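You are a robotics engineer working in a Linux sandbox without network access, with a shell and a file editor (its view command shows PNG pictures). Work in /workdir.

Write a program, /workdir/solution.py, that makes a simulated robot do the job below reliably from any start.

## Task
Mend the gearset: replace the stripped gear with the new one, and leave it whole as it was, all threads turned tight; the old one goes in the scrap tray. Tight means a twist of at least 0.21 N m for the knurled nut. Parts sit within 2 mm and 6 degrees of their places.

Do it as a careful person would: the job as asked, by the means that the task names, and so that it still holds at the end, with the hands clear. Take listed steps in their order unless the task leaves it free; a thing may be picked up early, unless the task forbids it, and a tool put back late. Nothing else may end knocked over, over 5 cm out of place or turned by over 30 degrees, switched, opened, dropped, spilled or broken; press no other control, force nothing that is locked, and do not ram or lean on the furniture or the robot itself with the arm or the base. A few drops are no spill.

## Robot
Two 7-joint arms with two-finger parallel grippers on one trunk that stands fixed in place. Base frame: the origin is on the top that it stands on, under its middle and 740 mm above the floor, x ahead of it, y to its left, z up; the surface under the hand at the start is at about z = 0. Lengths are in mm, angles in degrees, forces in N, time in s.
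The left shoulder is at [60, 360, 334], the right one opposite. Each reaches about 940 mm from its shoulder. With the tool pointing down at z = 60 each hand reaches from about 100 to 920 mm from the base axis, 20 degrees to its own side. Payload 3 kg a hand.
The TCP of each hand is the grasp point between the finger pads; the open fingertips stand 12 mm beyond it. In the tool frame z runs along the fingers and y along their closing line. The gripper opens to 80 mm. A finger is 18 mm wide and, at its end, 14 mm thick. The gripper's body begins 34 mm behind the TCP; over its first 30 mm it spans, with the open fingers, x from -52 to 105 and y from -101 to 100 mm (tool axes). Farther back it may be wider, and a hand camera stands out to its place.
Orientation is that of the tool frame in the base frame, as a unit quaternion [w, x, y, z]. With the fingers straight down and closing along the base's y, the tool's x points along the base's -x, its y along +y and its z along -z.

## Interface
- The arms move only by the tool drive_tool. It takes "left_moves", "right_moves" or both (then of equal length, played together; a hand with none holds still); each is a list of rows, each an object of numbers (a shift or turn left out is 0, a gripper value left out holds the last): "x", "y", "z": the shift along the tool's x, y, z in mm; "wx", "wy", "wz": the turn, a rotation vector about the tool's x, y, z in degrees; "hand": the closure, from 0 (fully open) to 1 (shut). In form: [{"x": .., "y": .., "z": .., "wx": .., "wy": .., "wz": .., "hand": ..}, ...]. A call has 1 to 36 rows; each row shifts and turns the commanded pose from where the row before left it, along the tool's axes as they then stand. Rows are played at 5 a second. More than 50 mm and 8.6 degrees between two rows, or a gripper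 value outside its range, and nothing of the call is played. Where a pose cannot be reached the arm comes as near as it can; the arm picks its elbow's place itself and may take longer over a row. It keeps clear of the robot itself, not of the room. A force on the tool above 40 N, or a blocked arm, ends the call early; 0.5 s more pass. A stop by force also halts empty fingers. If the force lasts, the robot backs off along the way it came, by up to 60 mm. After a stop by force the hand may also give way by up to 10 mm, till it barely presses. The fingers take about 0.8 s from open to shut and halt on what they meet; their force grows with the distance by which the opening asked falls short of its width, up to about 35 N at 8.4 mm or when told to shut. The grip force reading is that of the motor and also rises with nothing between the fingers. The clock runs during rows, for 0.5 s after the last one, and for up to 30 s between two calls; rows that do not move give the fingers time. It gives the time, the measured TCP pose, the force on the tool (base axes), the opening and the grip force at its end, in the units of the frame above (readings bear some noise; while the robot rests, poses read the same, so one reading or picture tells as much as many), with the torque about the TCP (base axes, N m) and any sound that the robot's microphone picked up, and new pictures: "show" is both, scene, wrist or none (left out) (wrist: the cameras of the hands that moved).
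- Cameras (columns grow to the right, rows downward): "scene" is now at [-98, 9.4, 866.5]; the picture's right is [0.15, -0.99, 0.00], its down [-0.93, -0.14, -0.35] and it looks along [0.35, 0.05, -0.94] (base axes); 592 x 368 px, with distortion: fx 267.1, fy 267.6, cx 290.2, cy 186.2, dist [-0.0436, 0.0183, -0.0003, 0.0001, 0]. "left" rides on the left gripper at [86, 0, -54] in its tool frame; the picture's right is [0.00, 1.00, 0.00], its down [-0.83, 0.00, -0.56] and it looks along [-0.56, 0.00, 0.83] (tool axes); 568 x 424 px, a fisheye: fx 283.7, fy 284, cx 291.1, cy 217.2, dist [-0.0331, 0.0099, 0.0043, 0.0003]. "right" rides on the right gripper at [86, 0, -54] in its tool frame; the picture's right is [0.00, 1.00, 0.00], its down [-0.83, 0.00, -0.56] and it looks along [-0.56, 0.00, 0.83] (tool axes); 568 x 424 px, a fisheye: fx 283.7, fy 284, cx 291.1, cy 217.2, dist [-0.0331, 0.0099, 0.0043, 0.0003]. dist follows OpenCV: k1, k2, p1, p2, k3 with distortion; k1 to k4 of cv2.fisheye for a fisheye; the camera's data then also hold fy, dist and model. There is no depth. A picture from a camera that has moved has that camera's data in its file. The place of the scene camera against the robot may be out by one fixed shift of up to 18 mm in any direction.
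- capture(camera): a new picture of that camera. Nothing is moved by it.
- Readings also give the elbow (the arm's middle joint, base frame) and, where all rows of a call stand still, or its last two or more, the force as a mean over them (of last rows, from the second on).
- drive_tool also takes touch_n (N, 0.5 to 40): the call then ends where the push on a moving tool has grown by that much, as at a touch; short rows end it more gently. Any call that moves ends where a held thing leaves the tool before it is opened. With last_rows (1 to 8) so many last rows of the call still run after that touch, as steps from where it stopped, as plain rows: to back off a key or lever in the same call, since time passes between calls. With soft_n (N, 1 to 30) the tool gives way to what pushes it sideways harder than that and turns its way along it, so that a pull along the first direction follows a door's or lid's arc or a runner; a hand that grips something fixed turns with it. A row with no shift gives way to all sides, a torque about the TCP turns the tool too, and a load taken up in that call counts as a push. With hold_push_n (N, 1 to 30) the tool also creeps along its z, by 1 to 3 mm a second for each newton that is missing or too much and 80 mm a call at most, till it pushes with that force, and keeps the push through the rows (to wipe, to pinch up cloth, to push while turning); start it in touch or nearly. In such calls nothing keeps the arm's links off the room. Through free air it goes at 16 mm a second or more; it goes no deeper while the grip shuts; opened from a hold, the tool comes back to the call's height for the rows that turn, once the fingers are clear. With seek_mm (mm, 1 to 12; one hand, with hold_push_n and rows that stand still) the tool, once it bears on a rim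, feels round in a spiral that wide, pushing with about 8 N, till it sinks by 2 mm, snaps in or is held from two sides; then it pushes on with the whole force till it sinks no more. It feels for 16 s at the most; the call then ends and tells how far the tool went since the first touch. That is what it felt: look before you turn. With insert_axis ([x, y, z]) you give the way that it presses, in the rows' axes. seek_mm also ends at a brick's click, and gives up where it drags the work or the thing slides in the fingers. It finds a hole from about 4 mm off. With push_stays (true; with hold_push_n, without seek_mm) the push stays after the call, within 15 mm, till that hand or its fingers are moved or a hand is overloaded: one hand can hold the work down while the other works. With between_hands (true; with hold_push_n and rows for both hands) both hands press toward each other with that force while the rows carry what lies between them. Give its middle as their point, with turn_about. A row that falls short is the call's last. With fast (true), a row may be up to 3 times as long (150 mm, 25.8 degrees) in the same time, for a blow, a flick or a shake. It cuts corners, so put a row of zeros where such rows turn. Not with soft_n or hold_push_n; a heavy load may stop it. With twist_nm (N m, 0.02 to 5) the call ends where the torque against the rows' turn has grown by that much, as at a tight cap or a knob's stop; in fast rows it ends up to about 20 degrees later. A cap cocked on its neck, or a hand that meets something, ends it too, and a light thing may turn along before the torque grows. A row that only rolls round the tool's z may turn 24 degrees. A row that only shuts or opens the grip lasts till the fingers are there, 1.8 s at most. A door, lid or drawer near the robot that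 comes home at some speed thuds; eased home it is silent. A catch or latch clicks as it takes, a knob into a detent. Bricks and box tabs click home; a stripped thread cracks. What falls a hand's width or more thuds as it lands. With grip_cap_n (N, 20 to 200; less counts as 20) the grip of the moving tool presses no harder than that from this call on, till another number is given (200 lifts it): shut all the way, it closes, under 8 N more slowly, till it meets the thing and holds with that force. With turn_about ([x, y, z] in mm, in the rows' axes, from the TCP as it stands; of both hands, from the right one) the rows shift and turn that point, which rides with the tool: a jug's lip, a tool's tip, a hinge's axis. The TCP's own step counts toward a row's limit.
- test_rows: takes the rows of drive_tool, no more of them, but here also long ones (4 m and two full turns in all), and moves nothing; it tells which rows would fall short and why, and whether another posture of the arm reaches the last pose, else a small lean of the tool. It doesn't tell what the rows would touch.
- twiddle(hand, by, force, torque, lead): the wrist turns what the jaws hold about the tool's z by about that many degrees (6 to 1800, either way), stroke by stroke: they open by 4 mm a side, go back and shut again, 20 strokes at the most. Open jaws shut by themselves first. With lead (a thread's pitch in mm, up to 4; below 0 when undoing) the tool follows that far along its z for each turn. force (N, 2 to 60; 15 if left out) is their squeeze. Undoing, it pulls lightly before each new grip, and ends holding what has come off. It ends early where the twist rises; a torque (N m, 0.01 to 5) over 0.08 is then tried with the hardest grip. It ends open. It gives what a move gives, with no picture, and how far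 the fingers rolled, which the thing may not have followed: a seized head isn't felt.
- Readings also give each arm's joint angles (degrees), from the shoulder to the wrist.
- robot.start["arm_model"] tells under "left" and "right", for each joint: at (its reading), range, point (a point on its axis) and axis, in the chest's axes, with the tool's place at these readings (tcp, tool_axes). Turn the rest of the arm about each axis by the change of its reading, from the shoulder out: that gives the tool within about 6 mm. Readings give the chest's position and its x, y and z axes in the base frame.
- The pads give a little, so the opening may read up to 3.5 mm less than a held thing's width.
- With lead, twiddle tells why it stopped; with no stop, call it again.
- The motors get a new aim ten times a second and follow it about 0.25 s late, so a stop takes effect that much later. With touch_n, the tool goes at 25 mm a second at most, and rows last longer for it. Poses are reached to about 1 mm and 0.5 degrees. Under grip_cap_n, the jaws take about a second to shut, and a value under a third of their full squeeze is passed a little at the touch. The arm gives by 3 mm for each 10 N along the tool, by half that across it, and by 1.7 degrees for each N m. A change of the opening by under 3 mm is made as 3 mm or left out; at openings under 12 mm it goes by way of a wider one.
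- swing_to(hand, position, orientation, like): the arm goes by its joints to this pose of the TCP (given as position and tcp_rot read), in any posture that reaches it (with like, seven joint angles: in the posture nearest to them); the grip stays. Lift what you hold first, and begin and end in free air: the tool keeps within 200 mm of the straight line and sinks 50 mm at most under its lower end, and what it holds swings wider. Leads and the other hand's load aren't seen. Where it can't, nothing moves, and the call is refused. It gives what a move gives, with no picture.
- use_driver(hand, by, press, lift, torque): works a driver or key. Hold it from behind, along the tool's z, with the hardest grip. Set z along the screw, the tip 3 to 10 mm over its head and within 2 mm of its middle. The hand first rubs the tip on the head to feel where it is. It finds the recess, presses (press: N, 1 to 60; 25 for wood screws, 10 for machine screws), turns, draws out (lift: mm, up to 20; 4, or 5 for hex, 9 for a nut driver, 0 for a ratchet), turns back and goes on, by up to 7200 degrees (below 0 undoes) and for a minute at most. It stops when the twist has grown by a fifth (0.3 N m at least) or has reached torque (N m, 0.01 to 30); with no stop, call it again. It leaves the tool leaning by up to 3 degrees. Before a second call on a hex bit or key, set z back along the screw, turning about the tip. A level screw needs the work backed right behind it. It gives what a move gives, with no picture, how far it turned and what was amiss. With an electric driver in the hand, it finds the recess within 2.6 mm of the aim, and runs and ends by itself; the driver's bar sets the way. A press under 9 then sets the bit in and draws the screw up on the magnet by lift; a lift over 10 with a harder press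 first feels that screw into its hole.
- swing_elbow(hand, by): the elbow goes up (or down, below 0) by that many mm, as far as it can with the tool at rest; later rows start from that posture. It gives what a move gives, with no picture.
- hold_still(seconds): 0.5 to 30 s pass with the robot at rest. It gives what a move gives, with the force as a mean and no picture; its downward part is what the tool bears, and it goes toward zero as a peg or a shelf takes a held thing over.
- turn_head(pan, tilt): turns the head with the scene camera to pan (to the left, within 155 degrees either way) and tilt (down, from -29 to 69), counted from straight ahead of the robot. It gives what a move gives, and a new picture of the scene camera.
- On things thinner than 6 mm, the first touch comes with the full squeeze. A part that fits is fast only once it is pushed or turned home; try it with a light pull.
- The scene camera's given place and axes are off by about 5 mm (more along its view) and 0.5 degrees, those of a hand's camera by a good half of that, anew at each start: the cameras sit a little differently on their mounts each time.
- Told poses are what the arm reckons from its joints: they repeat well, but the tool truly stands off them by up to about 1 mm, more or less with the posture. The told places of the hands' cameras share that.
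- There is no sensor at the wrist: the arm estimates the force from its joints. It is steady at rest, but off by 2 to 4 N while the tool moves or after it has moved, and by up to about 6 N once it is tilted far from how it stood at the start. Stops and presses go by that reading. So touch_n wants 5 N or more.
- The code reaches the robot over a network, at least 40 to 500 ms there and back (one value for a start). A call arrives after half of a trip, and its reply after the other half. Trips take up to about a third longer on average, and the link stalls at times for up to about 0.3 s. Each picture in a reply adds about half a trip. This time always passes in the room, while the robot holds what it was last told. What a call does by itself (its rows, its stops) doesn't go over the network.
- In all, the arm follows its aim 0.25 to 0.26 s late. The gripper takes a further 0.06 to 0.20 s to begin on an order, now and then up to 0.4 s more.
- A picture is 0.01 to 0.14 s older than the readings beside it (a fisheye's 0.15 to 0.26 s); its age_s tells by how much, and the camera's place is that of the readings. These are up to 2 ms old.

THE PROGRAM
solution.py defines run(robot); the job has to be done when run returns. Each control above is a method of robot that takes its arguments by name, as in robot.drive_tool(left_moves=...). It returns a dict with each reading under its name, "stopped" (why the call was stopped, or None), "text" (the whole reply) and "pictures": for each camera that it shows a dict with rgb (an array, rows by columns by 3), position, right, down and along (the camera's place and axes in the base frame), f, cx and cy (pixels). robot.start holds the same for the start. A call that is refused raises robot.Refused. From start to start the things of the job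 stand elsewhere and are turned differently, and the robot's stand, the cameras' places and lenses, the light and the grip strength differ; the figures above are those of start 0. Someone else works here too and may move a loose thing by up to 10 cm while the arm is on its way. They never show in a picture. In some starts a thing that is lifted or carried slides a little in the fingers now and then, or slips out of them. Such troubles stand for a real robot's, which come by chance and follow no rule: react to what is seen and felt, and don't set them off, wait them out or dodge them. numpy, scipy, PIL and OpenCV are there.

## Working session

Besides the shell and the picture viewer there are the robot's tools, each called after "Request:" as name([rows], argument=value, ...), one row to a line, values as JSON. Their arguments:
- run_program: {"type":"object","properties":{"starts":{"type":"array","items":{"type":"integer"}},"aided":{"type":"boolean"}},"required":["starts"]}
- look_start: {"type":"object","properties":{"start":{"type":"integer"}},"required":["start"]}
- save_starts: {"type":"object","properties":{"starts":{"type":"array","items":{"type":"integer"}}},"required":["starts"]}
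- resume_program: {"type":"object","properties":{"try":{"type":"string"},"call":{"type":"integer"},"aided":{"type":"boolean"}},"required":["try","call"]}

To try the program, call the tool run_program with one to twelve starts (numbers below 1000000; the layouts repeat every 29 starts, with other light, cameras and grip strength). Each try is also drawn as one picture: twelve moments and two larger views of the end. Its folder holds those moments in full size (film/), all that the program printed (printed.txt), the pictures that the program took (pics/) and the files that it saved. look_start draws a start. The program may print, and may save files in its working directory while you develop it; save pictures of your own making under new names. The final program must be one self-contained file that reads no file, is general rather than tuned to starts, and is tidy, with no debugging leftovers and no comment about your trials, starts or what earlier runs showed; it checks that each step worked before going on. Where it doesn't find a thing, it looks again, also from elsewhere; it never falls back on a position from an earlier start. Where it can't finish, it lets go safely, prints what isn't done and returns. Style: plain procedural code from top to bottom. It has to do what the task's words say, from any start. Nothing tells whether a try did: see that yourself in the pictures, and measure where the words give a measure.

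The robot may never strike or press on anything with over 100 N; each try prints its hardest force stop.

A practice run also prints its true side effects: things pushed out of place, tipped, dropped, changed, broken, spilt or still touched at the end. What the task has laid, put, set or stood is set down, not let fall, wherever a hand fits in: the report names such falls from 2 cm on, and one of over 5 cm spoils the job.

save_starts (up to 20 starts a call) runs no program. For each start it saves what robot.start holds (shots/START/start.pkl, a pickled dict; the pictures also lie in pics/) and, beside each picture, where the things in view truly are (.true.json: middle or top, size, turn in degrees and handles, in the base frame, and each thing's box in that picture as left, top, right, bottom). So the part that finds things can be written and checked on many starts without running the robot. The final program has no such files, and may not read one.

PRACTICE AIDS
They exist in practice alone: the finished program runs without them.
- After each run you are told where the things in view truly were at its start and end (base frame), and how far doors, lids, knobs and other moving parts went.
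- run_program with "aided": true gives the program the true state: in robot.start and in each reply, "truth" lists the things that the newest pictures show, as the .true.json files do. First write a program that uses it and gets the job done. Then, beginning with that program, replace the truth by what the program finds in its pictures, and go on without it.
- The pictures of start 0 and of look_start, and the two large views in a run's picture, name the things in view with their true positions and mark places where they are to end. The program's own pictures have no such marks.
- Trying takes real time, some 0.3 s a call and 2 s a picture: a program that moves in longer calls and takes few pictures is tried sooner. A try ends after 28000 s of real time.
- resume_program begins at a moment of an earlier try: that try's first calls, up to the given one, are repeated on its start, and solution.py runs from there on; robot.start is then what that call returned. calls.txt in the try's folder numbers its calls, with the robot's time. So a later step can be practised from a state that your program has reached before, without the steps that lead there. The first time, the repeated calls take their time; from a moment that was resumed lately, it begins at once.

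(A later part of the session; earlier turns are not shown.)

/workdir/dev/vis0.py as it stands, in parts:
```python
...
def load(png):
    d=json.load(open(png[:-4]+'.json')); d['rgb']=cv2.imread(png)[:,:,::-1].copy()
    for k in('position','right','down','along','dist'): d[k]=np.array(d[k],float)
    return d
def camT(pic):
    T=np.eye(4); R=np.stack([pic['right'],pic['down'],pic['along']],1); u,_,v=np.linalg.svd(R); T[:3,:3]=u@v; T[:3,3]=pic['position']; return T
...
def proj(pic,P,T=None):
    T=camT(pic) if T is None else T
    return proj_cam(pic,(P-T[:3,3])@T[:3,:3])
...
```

View /workdir/dev/a.png

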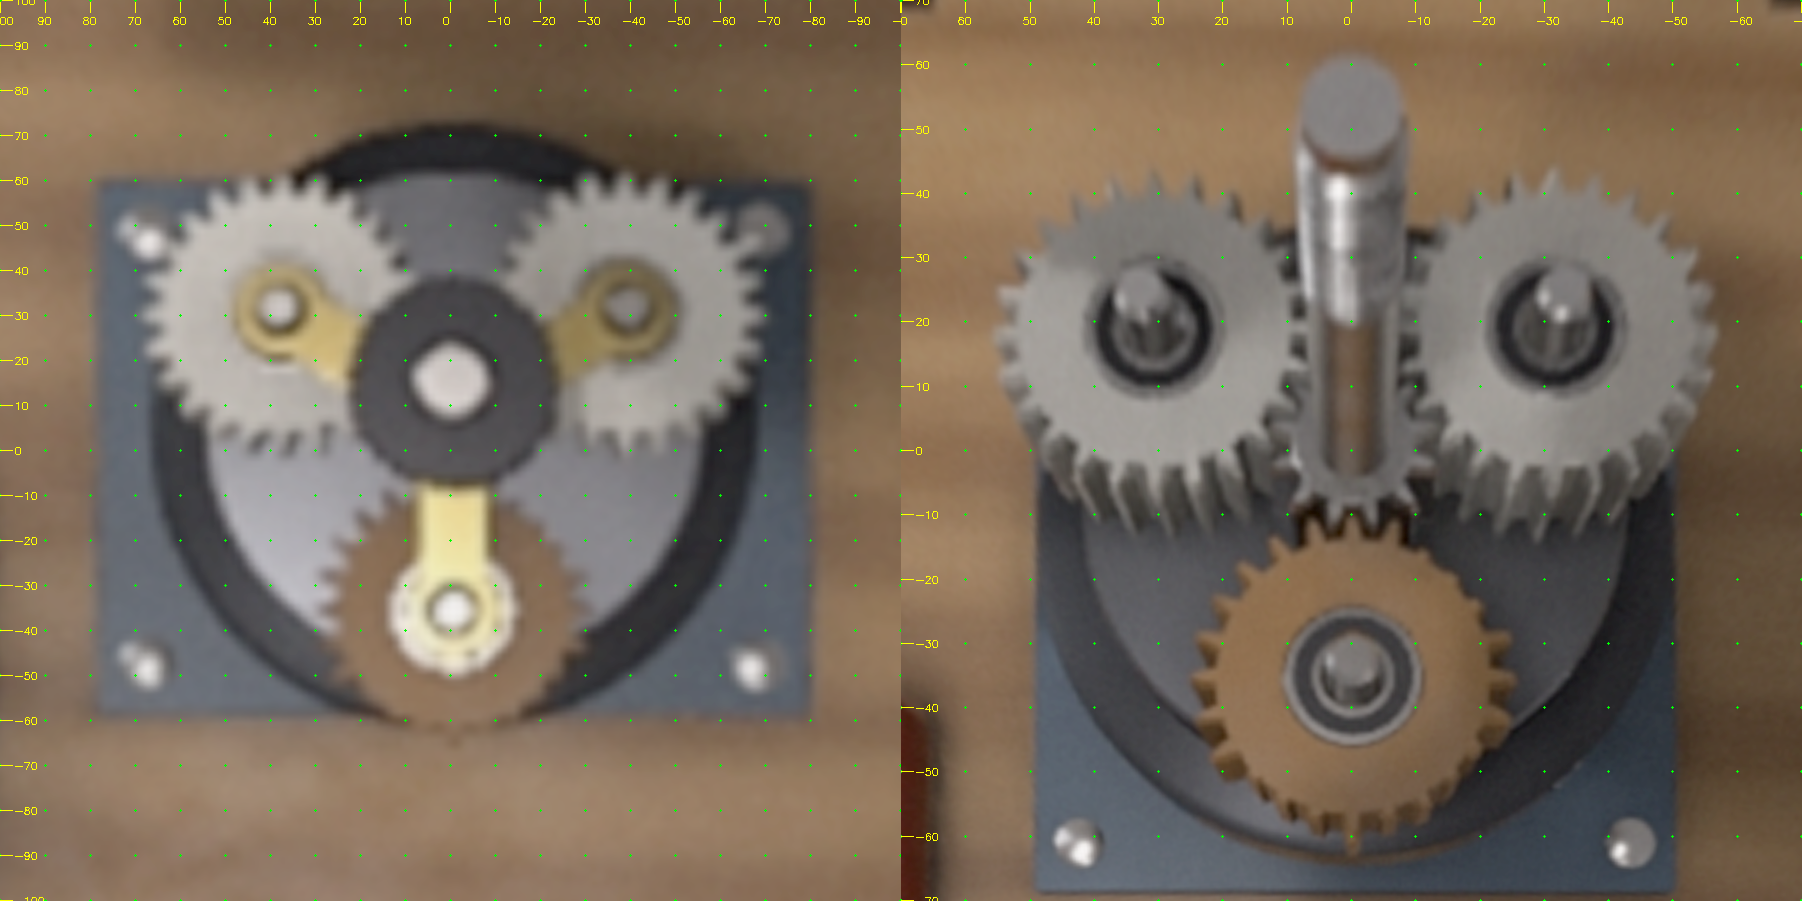

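```bash
cd /workdir; cat > dev/trk.py <<'E'
from vis0 import *
from scipy.ndimage import map_coordinates
from scipy.optimize import least_squares
def frame(p=(0,0,0),rv=(0,0,0)):
    T=np.eye(4); T[:3,:3]=Rot.from_rotvec(np.radians(rv)).as_matrix(); T[:3,3]=p; return T
def ap(T,P): return P@T[:3,:3].T+T[:3,3]
def circ(x,y,r,z,n):
    a=(np.arange(n)+.5)*2*np.pi/n
    return np.stack([x+r*np.cos(a),y+r*np.sin(a),np.full(n,z)],1),np.stack([-np.sin(a),np.cos(a),0*a],1)
def line(a,b,n):
    a=np.array(a,float);b=np.array(b,float);s=(np.arange(n)+.5)/n
    return a+s[:,None]*(b-a),np.tile((b-a)/np.linalg.norm(b-a),(n,1))
def sil(x,y,r,z0,z1,eye,n):
    d=eye[:2]-(x,y); L=np.linalg.norm(d); a=np.arctan2(d[1],d[0]); b=np.arccos(min(1,r/L))
    L=[line((x+r*np.cos(t),y+r*np.sin(t),z0),(x+r*np.cos(t),y+r*np.sin(t),z1),n) for t in(a-b,a+b)]
    return np.vstack([l[0] for l in L]),np.vstack([l[1] for l in L])
def cyl(x,y,r,z0,z1,e=0.3):
    a=np.arange(20)*np.pi/10; n=np.stack([np.cos(a),np.sin(a),0*a],1)
    return np.vstack([np.c_[n,n[:,0]*x+n[:,1]*y+r*.985-e],[0,0,1,z1-e],[0,0,-1,-z0-e]])
def box(lo,hi,e=0.3):
    return np.vstack([np.c_[np.eye(3),np.array(hi)-e],np.c_[-np.eye(3),-np.array(lo)-e]])
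def mvs(T,S):
    n=S[:,:3]@T[:3,:3].T; return np.c_[n,S[:,3]+n@T[:3,3]]
def hidden(P,eye,solids):
    h=np.zeros(len(P),bool); D=eye-P
    for S in solids:
        den=D@S[:,:3].T; num=S[:,3]-P@S[:,:3].T
        t=num/np.where(np.abs(den)<1e-9,1e-9,den)
        h|=np.maximum(np.where(den<0,t,0).max(1),0)<np.minimum(np.where(den>=0,t,1).min(1),1)
    return h
def fingers(w):
    return [box((-10.5,w/2-.5,-12),(10.5,w/2+15,13),0),box((-10.5,-w/2-15,-12),(10.5,-w/2+.5,13),0),
            box((-12,w/2+4,-40),(12,w/2+30,-6),0),box((-12,-w/2-30,-40),(12,-w/2-4,-6),0),box((-25,-105,-100),(25,105,-33),0)]
def prep(pic):
    if 'g' not in pic:
        im=cv2.GaussianBlur(pic['rgb'].astype(np.float32),(0,0),0.7)
        pic['g']=np.dstack([cv2.Sobel(im,cv2.CV_32F,1,0,ksize=1),cv2.Sobel(im,cv2.CV_32F,0,1,ksize=1)])/2
    return pic['g']
def search(pic,uv,nrm,L):
    g=prep(pic); s=np.arange(-L,L+.01,.25)
    q=uv[:,None]+s[None,:,None]*nrm[:,None]
    v=np.stack([map_coordinates(g[...,c],[q[...,1],q[...,0]],order=3,prefilter=False) for c in range(6)],-1)
    m=np.linalg.norm(v[...,:3]*nrm[:,None,:1]+v[...,3:]*nrm[:,None,1:],axis=-1)
    pk=(m[:,1:-1]>m[:,:-2])&(m[:,1:-1]>=m[:,2:])
    sc=np.where(pk,m[:,1:-1]*np.exp(-.5*(s[1:-1]/(L*.6))**2),0); i=sc.argmax(1)+1; k=np.arange(len(uv))
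    a,b,c=m[k,i-1],m[k,i],m[k,i+1]
    off=s[i]+.25*.5*(a-c)/np.minimum(a-2*b+c,-1e-6)
    return off,np.where(sc.max(1)>0,b,0)
def tooth(D,z):
    P=[];T=[]
    for k in range(24):
        R=frame(rv=(0,0,15*k))
        for s in(1,-1):
            p,t=line((22.6,s*D['tw0'],z),(25.4,s*D['tw1'],z),2); P.append(ap(R,p));T.append(ap(R,t))
    return np.vstack(P),np.vstack(T)
PINS=[(-36,0),(18,-31.177),(18,31.177)]
E
cat > dev/m2.py <<'E'
import sys; sys.path.insert(0,'dev')
from trk import *
D=dict(px=60,py=80,pz=6,bx=48,by=68,br=5.5,bz=6.5,mr=60,mz0=30,mz1=40,cr=47,cz=47,gz=79,tw0=1.7,tw1=.6,r1=11,r2=9.3,r3=6,pinr=4,pinz=87,pinr2=3.2,pinz2=88,
       eyer=8.6,eyez=83,eyez0=80,armw=5.5,hubr=13.7,hubz=95,hubb=6.6,slr=10.2,slz=111,slb=6.4,nutr=16.4,nutz=123.5,nutb=6,tipr=5,tipz=126,shr=6,ph0=0,ph1=0,ph2=0)
def model(D,stage,eye):
    E=[];S=[]
    def add(name,pt): E.append((name,)+pt)
    c=[(D['px'],D['py']),(-D['px'],D['py']),(-D['px'],-D['py']),(D['px'],-D['py'])]
    for i in range(4): add('plate',line((*c[i],D['pz']),(*c[(i+1)%4],D['pz']),30))
    for i in range(4): add('plate0',line((*c[i],0),(*c[(i+1)%4],0),30))
    S.append(box((-D['px'],-D['py'],0),(D['px'],D['py'],D['pz'])))
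    for a in(1,-1):
        for b in(1,-1): add('bolt',circ(a*D['bx'],b*D['by'],D['br'],D['bz'],12))
    add('m0',circ(0,0,D['mr'],D['mz0'],60));add('m1',circ(0,0,D['mr'],D['mz1'],60));add('c',circ(0,0,D['cr'],D['cz'],60))
    S+=[cyl(0,0,D['mr'],D['mz0'],D['mz1']),cyl(0,0,D['cr'],D['mz0'],D['cz']),cyl(0,0,D['mr']-2,12,D['mz0']-.5),cyl(0,0,14,60,79)]
    for k,(x,y) in enumerate(PINS):
        S+=[cyl(x,y,26,65,D['gz']),cyl(x,y,4,70,D['pinz'])]
        if k:
            T=frame((x,y,0),(0,0,D['ph%d'%k])); p,t=tooth(D,D['gz']); add('teeth',(ap(T,p),t@T[:3,:3].T))
        for r in('r1','r2','r3'): add(r,circ(x,y,D[r],D['gz']+.05,24))
        add('pin',circ(x,y,D['pinr'],D['pinz'],16)); add('pinsil',sil(x,y,D['pinr'],83,86,eye,2))
        if stage>=1:
            T=frame(rv=(0,0,np.degrees(np.arctan2(y,x))))
            add('eye',circ(x,y,D['eyer'],D['eyez'],24));add('eye0',circ(x,y,D['eyer'],D['eyez0'],24)); S+=[cyl(x,y,D['eyer'],80,D['eyez']),mvs(T,box((0,-D['armw'],80),(36,D['armw'],D['eyez']+.5)))]
            for s in(1,-1):
                p,t=line((15,s*(D['armw']+.0),D['eyez']),(28,s*D['armw'],D['eyez']),6); add('arm',(ap(T,p),t@T[:3,:3].T))
    if stage>=1:
        add('hub',circ(0,0,D['hubr'],D['hubz'],36));add('hubsil',sil(0,0,D['hubr'],85,94,eye,5));S.append(cyl(0,0,D['hubr'],80,D['hubz']))
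        if stage==1: add('hubb',circ(0,0,D['hubb'],D['hubz'],24))
    if stage>=2:
        add('sl',circ(0,0,D['slr'],D['slz'],36));add('sl0',circ(0,0,D['slr'],D['hubz'],36));add('slsil',sil(0,0,D['slr'],96,110,eye,6));S.append(cyl(0,0,D['slr'],95,D['slz']))
        if stage==2: add('slb',circ(0,0,D['slb'],D['slz'],24))
    if stage>=3:
        add('nut',circ(0,0,D['nutr'],D['nutz'],48));add('nut0',circ(0,0,D['nutr'],D['slz'],48));add('nutsil',sil(0,0,D['nutr'],112,122,eye,5));S.append(cyl(0,0,D['nutr'],111,D['nutz']))
        add('nutb',circ(0,0,D['nutb'],D['nutz'],20))
    add('tip',circ(0,0,D['tipr'],D['tipz'],24));add('sh',sil(0,0,D['shr'],82,120,eye,16));S+=[cyl(0,0,6,70,121),cyl(0,0,5,70,D['tipz'])]
    return np.concatenate([[e[0]]*len(e[1]) for e in E]),np.vstack([e[1] for e in E]),np.vstack([e[2] for e in E]),S
C0=np.eye(4); C0[:3,:3]=np.array([[0,1,0],[-.8271,0,-.5621],[-.5621,0,.8271]]).T; C0[:3,3]=(86,0,-54)
V=[('003_start3',n,3,80) for n in(2,7,9,12,14,16,19,21,26)]+[('004_start3',14,3,48),('005_start3',57,2,40),('005_start3',59,2,40),('005_start3',76,1,44),('005_start3',78,1,44),('005_start3',96,0,68),('005_start3',98,0,68),('005_start3',101,0,68)]
pics=[load(f'runs/{r}/pics/{n:03d}_right.png') for r,n,_,_ in V]
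G=frame((245,-40,0))
keys=list(D); x=np.r_[[D[k] for k in keys],np.zeros(6+6*len(V)+3)].astype(float); x0=x.copy()
def unpack(x):
    d=dict(zip(keys,x)); c=x[len(keys):len(keys)+6]
    Ts=[np.linalg.inv(G)@camT(p)@frame(c[:3],c[3:])@frame(e[:3],e[3:]) for p,e in zip(pics,x[len(keys)+6:-3].reshape(-1,6))]
    return d,Ts
def lens(p,x):
    q=dict(p); q['f']=p['f']*(1+x[-3]/100); q['fy']=p['fy']*(1+x[-3]/100); q['cx']=p['cx']+x[-2]; q['cy']=p['cy']+x[-1]; return q
sig=np.r_[[3]*len(keys),[3]*3,[.5]*3,np.tile([.5]*3+[.15]*3,len(V)),[.3,1,1]]
for it,L in enumerate([6,5,4,3,3,2,2,1.5,1.5]):
    d,Ts=unpack(x); M=[]
    for p,T,v in zip(pics,Ts,V):
        nm,P,Tn,S=model(d,v[2],T[:3,3]); tool=T@np.linalg.inv(C0)
        ok=~hidden(P,T[:3,3],S+[mvs(tool,s) for s in fingers(v[3])]); q=lens(p,x)
        uv=proj(q,P,T); t=proj(q,P+.1*Tn,T)-uv; t/=np.linalg.norm(t,axis=1)[:,None]+1e-9; n=t[:,::-1]*[1,-1]
        ok&=(uv[:,0]>8)&(uv[:,0]<560)&(uv[:,1]>8)&(uv[:,1]<416)
        if L>3: ok&=~np.isin(nm,['teeth','r1','r2','r3','eye0','plate0','nutb'])
        off,m=search(p,uv,n,L); ok&=m>3
        M.append((ok,uv+off[:,None]*n,n,np.minimum(m/10,1),nm,uv,off))
    def res(x,only=None):
        d,Ts=unpack(x); R=[]
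        for i,(p,T,v,(ok,q,n,w,*_)) in enumerate(zip(pics,Ts,V,M)):
            if only is not None and i!=only: R.append(base[i]); continue
            P=model(d,v[2],T[:3,3])[1]; R.append((((proj(lens(p,x),P,T)-q)*n).sum(1)*w)[ok])
        return R
    base=res(x); r=np.concatenate(base); J=[]
    for j in range(len(x)):
        y=x.copy(); y[j]+=.01; o=(j-len(keys)-6)//6 if len(keys)+6<=j<len(x)-3 else None
        J.append((np.concatenate(res(y,o))-r)/.01)
    J=np.array(J).T; dx=np.zeros(len(x))
    for _ in range(10):
        e=r+J@dx; w=1/(1+(e/(L/5))**2)/0.7**2
        dx=-np.linalg.solve(J.T@(J*w[:,None])+np.diag(1/sig**2),J.T@(w*r)+(x-x0)/sig**2)
    x+=dx; print(it,len(r),np.median(np.abs(r+J@dx)))
d,Ts=unpack(x); print({k:round(float(v),2) for k,v in d.items()}); print('cam',x[len(keys):len(keys)+6].round(2),'lens',x[-3:].round(2)); print(x[len(keys)+6:-3].reshape(-1,6).round(2))
nm=np.concatenate([m[4][m[0]] for m in M]); off=np.concatenate([m[6][m[0]] for m in M]); w=np.concatenate([m[3][m[0]] for m in M])
for k in dict.fromkeys(nm): print(k,(nm==k).sum(),np.median(np.abs(off[nm==k])).round(2),w[nm==k].mean().round(2),end=' | ')
ims=[]
for i in(3,7,11,13,14,16):
    im=cv2.resize((255*(pics[i]['rgb']/255.)**.7).astype(np.uint8)[:,:,::-1],None,fx=3,fy=3,interpolation=cv2.INTER_CUBIC)
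    for u in M[i][5][M[i][0]]: cv2.circle(im,(int((u[0]*3+1)*16),int((u[1]*3+1)*16)),16,(0,255,0),-1,cv2.LINE_AA,4)
    ims.append(im[180:1130,500:1200])
cv2.imwrite('dev/a.png',np.vstack([np.hstack(ims[:3]),np.hstack(ims[3:])]))
E
time python3 dev/m2.py
```

```text
0 6717 0.5373540243358671
1 6696 0.40435445361101235
2 6965 0.3922417947356969
3 13107 0.47090962222860044
4 14100 0.40186896606118505
5 13379 0.3172462736047303
6 13313 0.30774633379828986
7 12442 0.274164562062855
8 12397 0.27100639381009267
{'px': 60.22, 'py': 80.13, 'pz': 0.02, 'bx': 47.63, 'by': 67.48, 'br': 5.73, 'bz': 4.11, 'mr': 59.52, 'mz0': 50.02, 'mz1': 50.03, 'cr': 47.56, 'cz': 59.35, 'gz': 75.13, 'tw0': 1.29, 'tw1': 1.01, 'r1': 10.73, 'r2': 9.25, 'r3': 4.76, 'pinr': 3.81, 'pinz': 81.02, 'pinr2': 3.2, 'pinz2': 88.0, 'eyer': 10.17, 'eyez': 77.07, 'eyez0': 76.87, 'armw': 6.64, 'hubr': 13.19, 'hubz': 90.9, 'hubb': 7.24, 'slr': 10.22, 'slz': 109.7, 'slb': 5.94, 'nutr': 16.95, 'nutz': 118.59, 'nutb': 5.98, 'tipr': 5.01, 'tipz': 121.79, 'shr': 5.86, 'ph0': 0.0, 'ph1': -0.22, 'ph2': 0.15}
cam [ 0.37 -2.89  2.85 -0.26  0.05 -0.03] lens [ 0.28 -0.12  0.58]
[[ 0.1   0.   -0.06  0.05 -0.06  0.  ]
 [ 0.04  0.55  0.29 -0.01 -0.02  0.01]
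 [-0.09 -0.15 -0.11 -0.02 -0.01  0.03]
 [ 0.04 -0.36 -0.48 -0.02 -0.02 -0.01]
 [-0.26  0.57  0.5  -0.12 -0.05 -0.01]
 [ 0.5   0.23 -0.39  0.19 -0.06 -0.09]
 [ 0.42  0.78  0.24  0.11  0.03 -0.13]
 [ 0.44  1.07  0.24  0.09 -0.   -0.15]
 [ 0.17 -0.06  1.11 -0.08  0.01 -0.03]
 [-0.04 -0.23 -0.18  0.03  0.    0.05]
 [-0.38 -0.49 -0.22 -0.04  0.02  0.04]
 [ 0.11 -0.28 -0.45  0.03 -0.07  0.02]
 [-0.26 -0.46 -0.25 -0.08  0.1   0.13]
 [ 0.1  -0.33 -0.45  0.05 -0.04 -0.02]
 [-0.6  -0.41 -0.48 -0.02  0.14  0.14]
 [-0.03 -0.45  0.23 -0.1   0.01  0.06]
 [-0.25 -0.06  0.54 -0.08  0.03 -0.05]]
plate 1271 0.15 0.91 | plate0 1271 0.15 0.91 | bolt 362 0.26 0.98 | m0 489 0.16 0.89 | m1 490 0.16 0.89 | c 314 0.28 0.98 | r1 787 0.44 0.96 | r2 663 0.38 0.96 | r3 498 0.6 0.94 | pin 647 0.46 0.99 | pinsil 101 0.9 0.96 | eye 639 0.61 0.96 | eye0 644 0.61 0.96 | arm 297 0.49 0.9 | teeth 2112 0.33 0.96 | hub 220 0.28 0.89 | nut 372 0.25 0.97 | nut0 214 0.4 0.93 | nutsil 93 0.22 1.0 | nutb 123 0.38 1.0 | tip 356 0.19 0.99 | sh 128 0.32 0.97 | hubsil 82 0.59 0.81 | sl0 126 0.28 0.71 | slsil 31 0.19 0.96 | sl 14 0.61 0.94 | slb 21 0.52 0.9 | hubb 32 0.1 0.99 | 
real	1m12.519s
user	1m12.855s
sys	0m2.051s
```

View /workdir/dev/a.png

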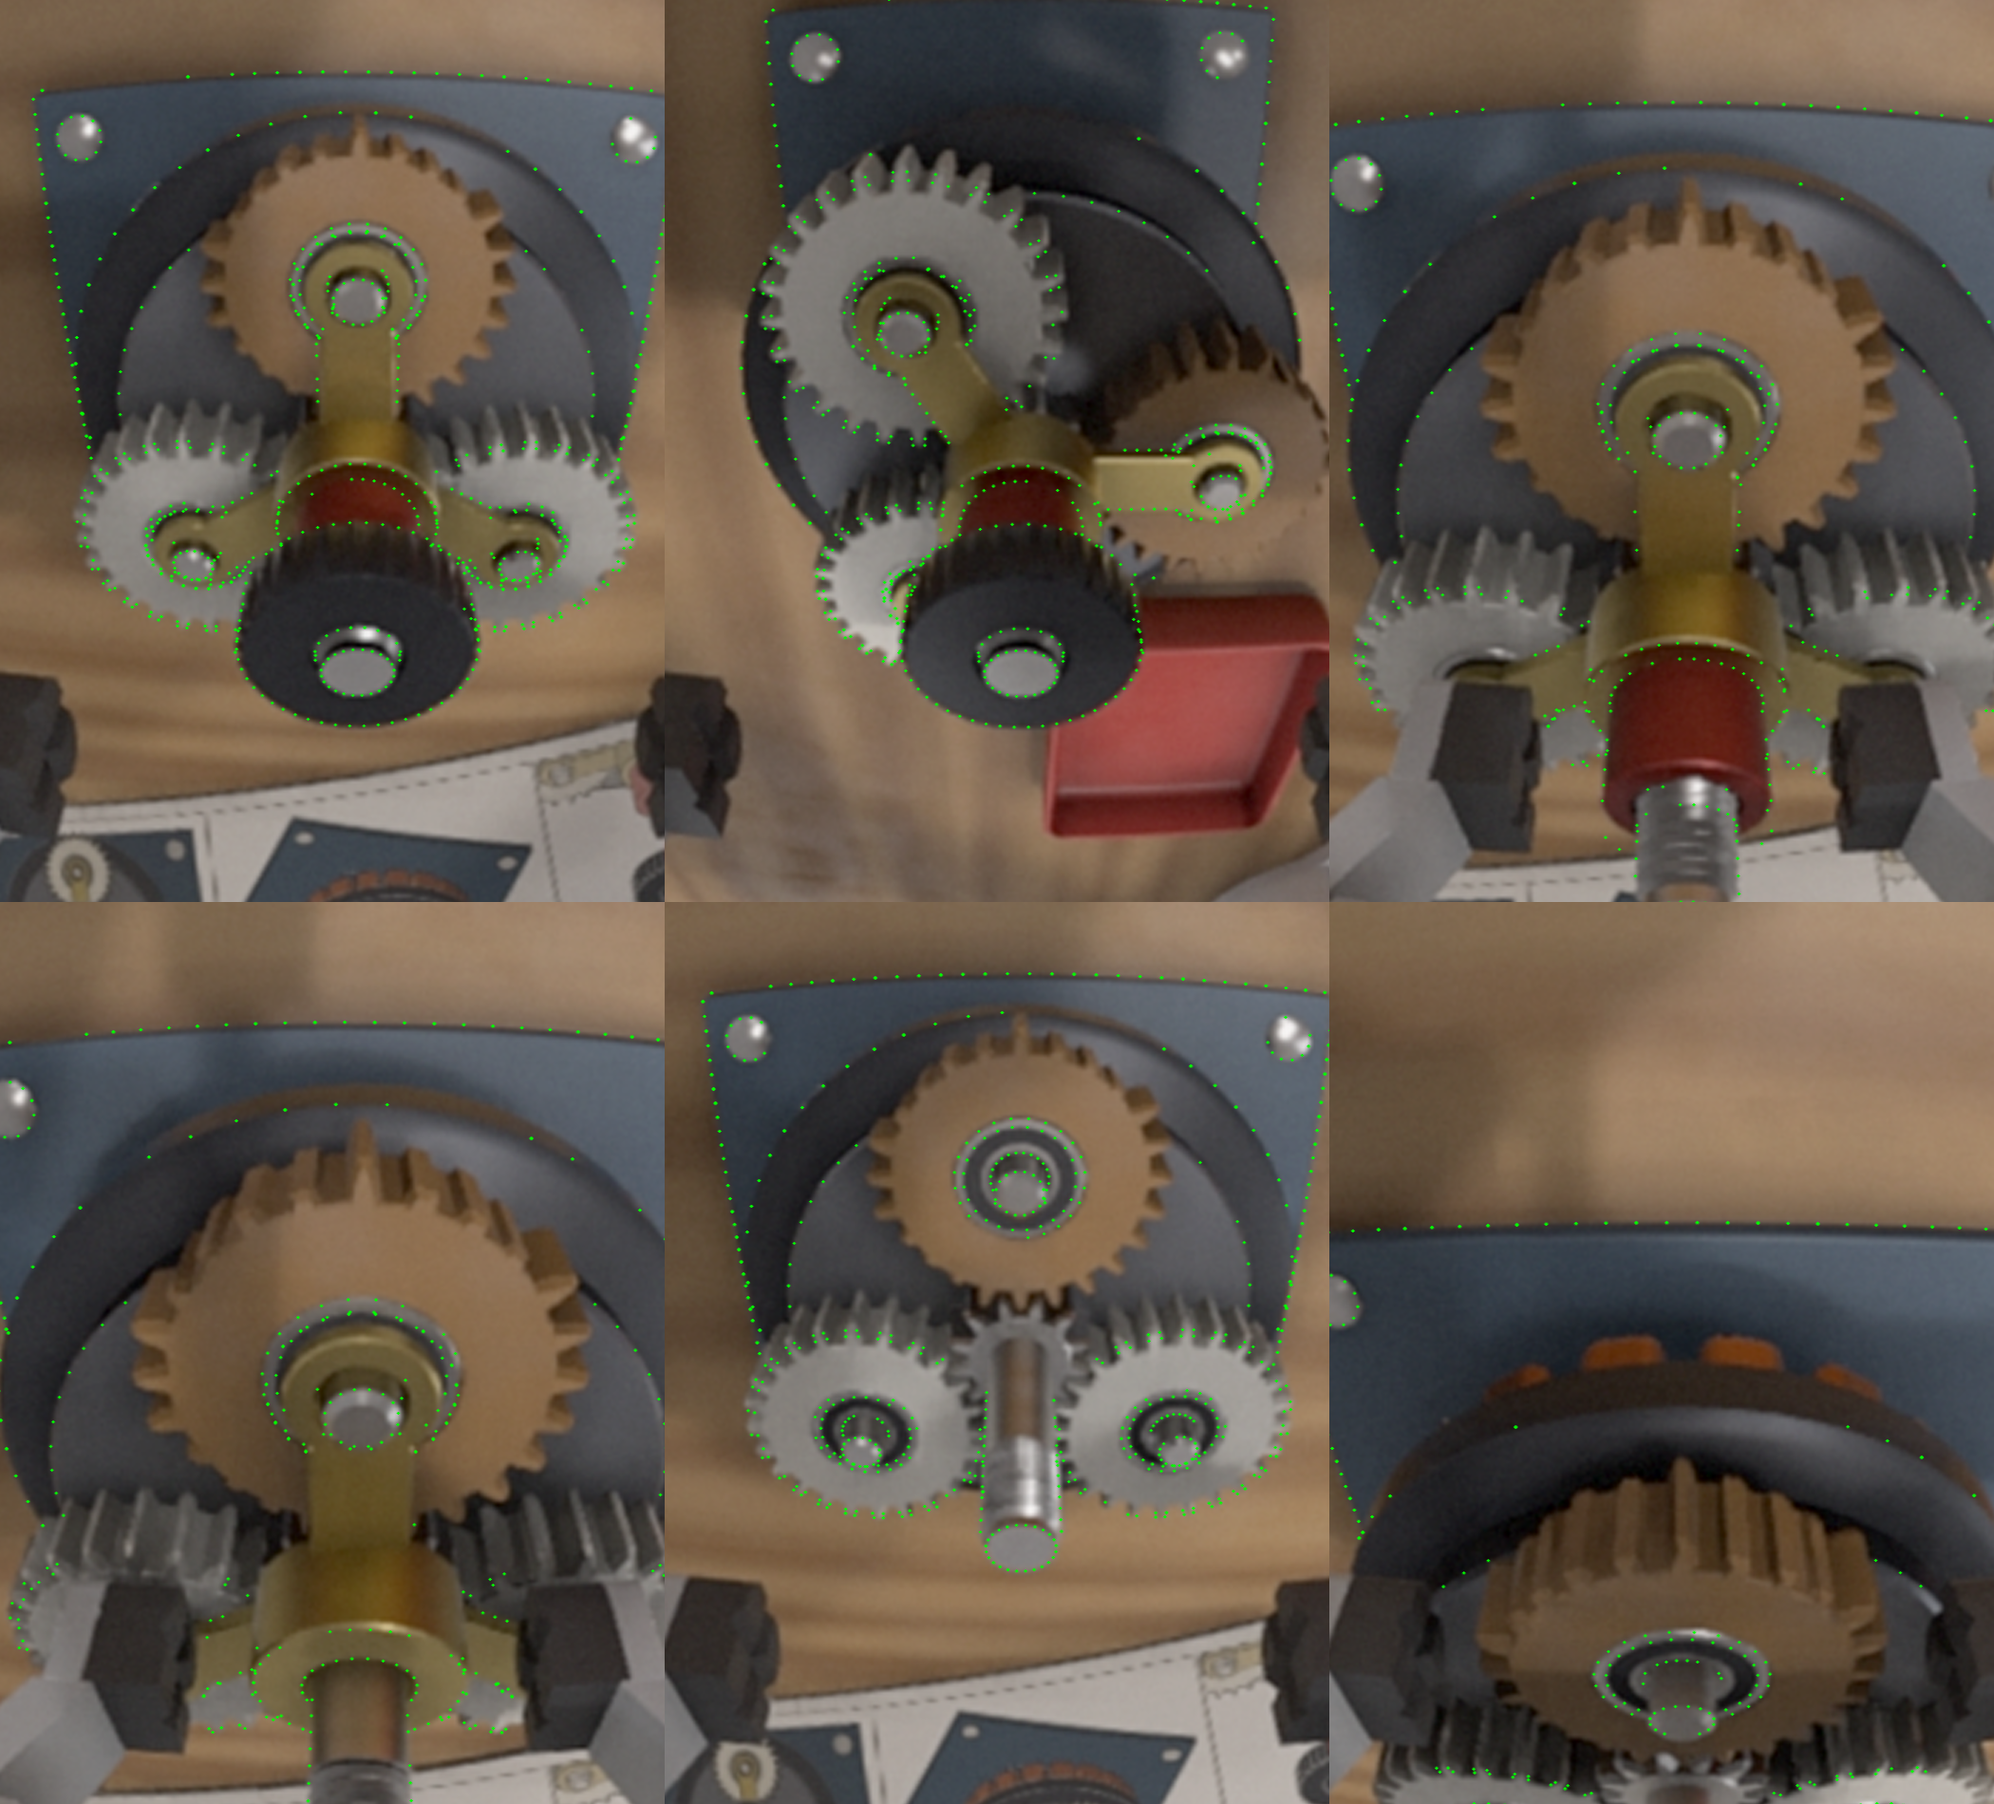

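```bash
cd /workdir; python3 - <<'E'
s=open('dev/m2.py').read()
s=s.replace("pz=6,bx=48,by=68,br=5.5,bz=6.5,mr=60,mz0=30,mz1=40,cr=47,cz=47,gz=79,tw0=1.7,tw1=.6,r1=11,r2=9.3,r3=6,pinr=4,pinz=87","pz=5,bx=48,by=68,br=5.5,bz=7,mr=60,mz0=46,mz1=54,cr=47.5,cz=63.3,gz=79,tw0=1.5,tw1=.7,r1=11,r2=9.3,r3=6,pinr=3.8,pinz=85.3")
s=s.replace("hubr=13.7,hubz=95,hubb=6.6","hubr=13.6,hubz=95,hubb=7").replace("nutr=16.4,nutz=123.5","nutr=16.5,nutz=123").replace("eyez=83,eyez0=80,armw=5.5","eyez=82.5,eyez0=80,armw=6")
s=s.replace("    for i in range(4): add('plate0'","    for i in range(0): add('plate0'")
s=s.replace("add('plate',line((*c[i],D['pz']),(*c[(i+1)%4],D['pz']),30))","""
        mid=(np.array(c[i])+c[(i+1)%4])/2; z=0 if eye[:2]@mid>mid@mid else D['pz']
        add('plate',line((*c[i],z),(*c[(i+1)%4],z),30))""")
s=s.replace("add('m0',circ(0,0,D['mr'],D['mz0'],60));","")
s=s.replace("for r in('r1','r2','r3')","for r in(('r1','r2','r3') if stage==0 else ())")
s=s.replace("add('eye0',circ(x,y,D['eyer'],D['eyez0'],24));","")
s=s.replace("for it,L in enumerate([6,5,4,3,3,2,2,1.5,1.5]):","sig[keys.index('gz')]=.01\nx[len(keys):len(keys)+6]=[.4,-2.9,-.5,-.26,.05,-.03]\nfor it,L in enumerate([5,4,3,2,2,1.5,1.5]):")
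s=s.replace("if L>3: ok&=~np.isin(nm,['teeth','r1','r2','r3','eye0','plate0','nutb'])","if L>2: ok&=np.isin(nm,['plate','bolt','tip','c','m1','nut','sh'])\n        if L>2: x0[keys.index('cz')]=63.3; sig[keys.index('cz')]=.01\n        else: sig[keys.index('cz')]=3")
s=s.replace("sig=np.r_[[3]*len(keys)","sig=np.r_[[1]*len(keys)")
open('dev/m2.py','w').write(s)
E
time python3 dev/m2.py | grep -v '^ \['
```

```text
0 3518 0.28544291360547125
1 3600 0.20590539215315673
2 3557 0.18342329052186865
3 9008 0.28132926555547544
4 8997 0.2820018458579996
5 8546 0.25805244930579124
6 8521 0.2551090073380496
{'px': 59.53, 'py': 79.3, 'pz': 5.9, 'bx': 47.53, 'by': 67.54, 'br': 5.72, 'bz': 7.8, 'mr': 59.46, 'mz0': 46.0, 'mz1': 53.99, 'cr': 47.53, 'cz': 62.93, 'gz': 79.0, 'tw0': 1.31, 'tw1': 0.96, 'r1': 10.69, 'r2': 9.22, 'r3': 6.41, 'pinr': 3.81, 'pinz': 85.06, 'pinr2': 3.2, 'pinz2': 88.0, 'eyer': 8.45, 'eyez': 82.65, 'eyez0': 80.0, 'armw': 5.86, 'hubr': 13.16, 'hubz': 95.04, 'hubb': 7.23, 'slr': 10.2, 'slz': 110.39, 'slb': 6.01, 'nutr': 16.84, 'nutz': 122.78, 'nutb': 6.0, 'tipr': 4.98, 'tipz': 125.86, 'shr': 5.87, 'ph0': 0.0, 'ph1': -0.03, 'ph2': 0.1}
cam [ 0.25 -0.56 -0.69 -0.    0.   -0.04] lens [ 0.46 -0.54 -0.16]
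[[-0.07 -0.08  0.43  0.01 -0.05 -0.01]
plate 1265 0.15 0.91 | bolt 364 0.25 0.98 | m1 496 0.14 0.89 | c 306 0.31 0.98 | pin 645 0.41 0.99 | pinsil 159 0.47 0.97 | eye 515 0.53 0.95 | arm 329 0.39 0.87 | teeth 2183 0.32 0.96 | nut 384 0.27 0.96 | nut0 124 0.58 0.94 | nutsil 98 0.33 1.0 | nutb 145 0.46 0.99 | tip 356 0.17 0.99 | hub 208 0.29 0.9 | hubsil 72 0.7 0.87 | sl0 111 0.22 0.69 | slsil 34 0.14 0.94 | sl 47 0.37 0.83 | slb 28 0.26 1.0 | sh 109 0.3 0.95 | hubb 32 0.13 0.99 | r1 152 0.5 0.97 | r2 186 0.25 1.0 | r3 173 0.13 0.98 | 
real	0m50.027s
user	0m50.390s
sys	0m1.228s
```

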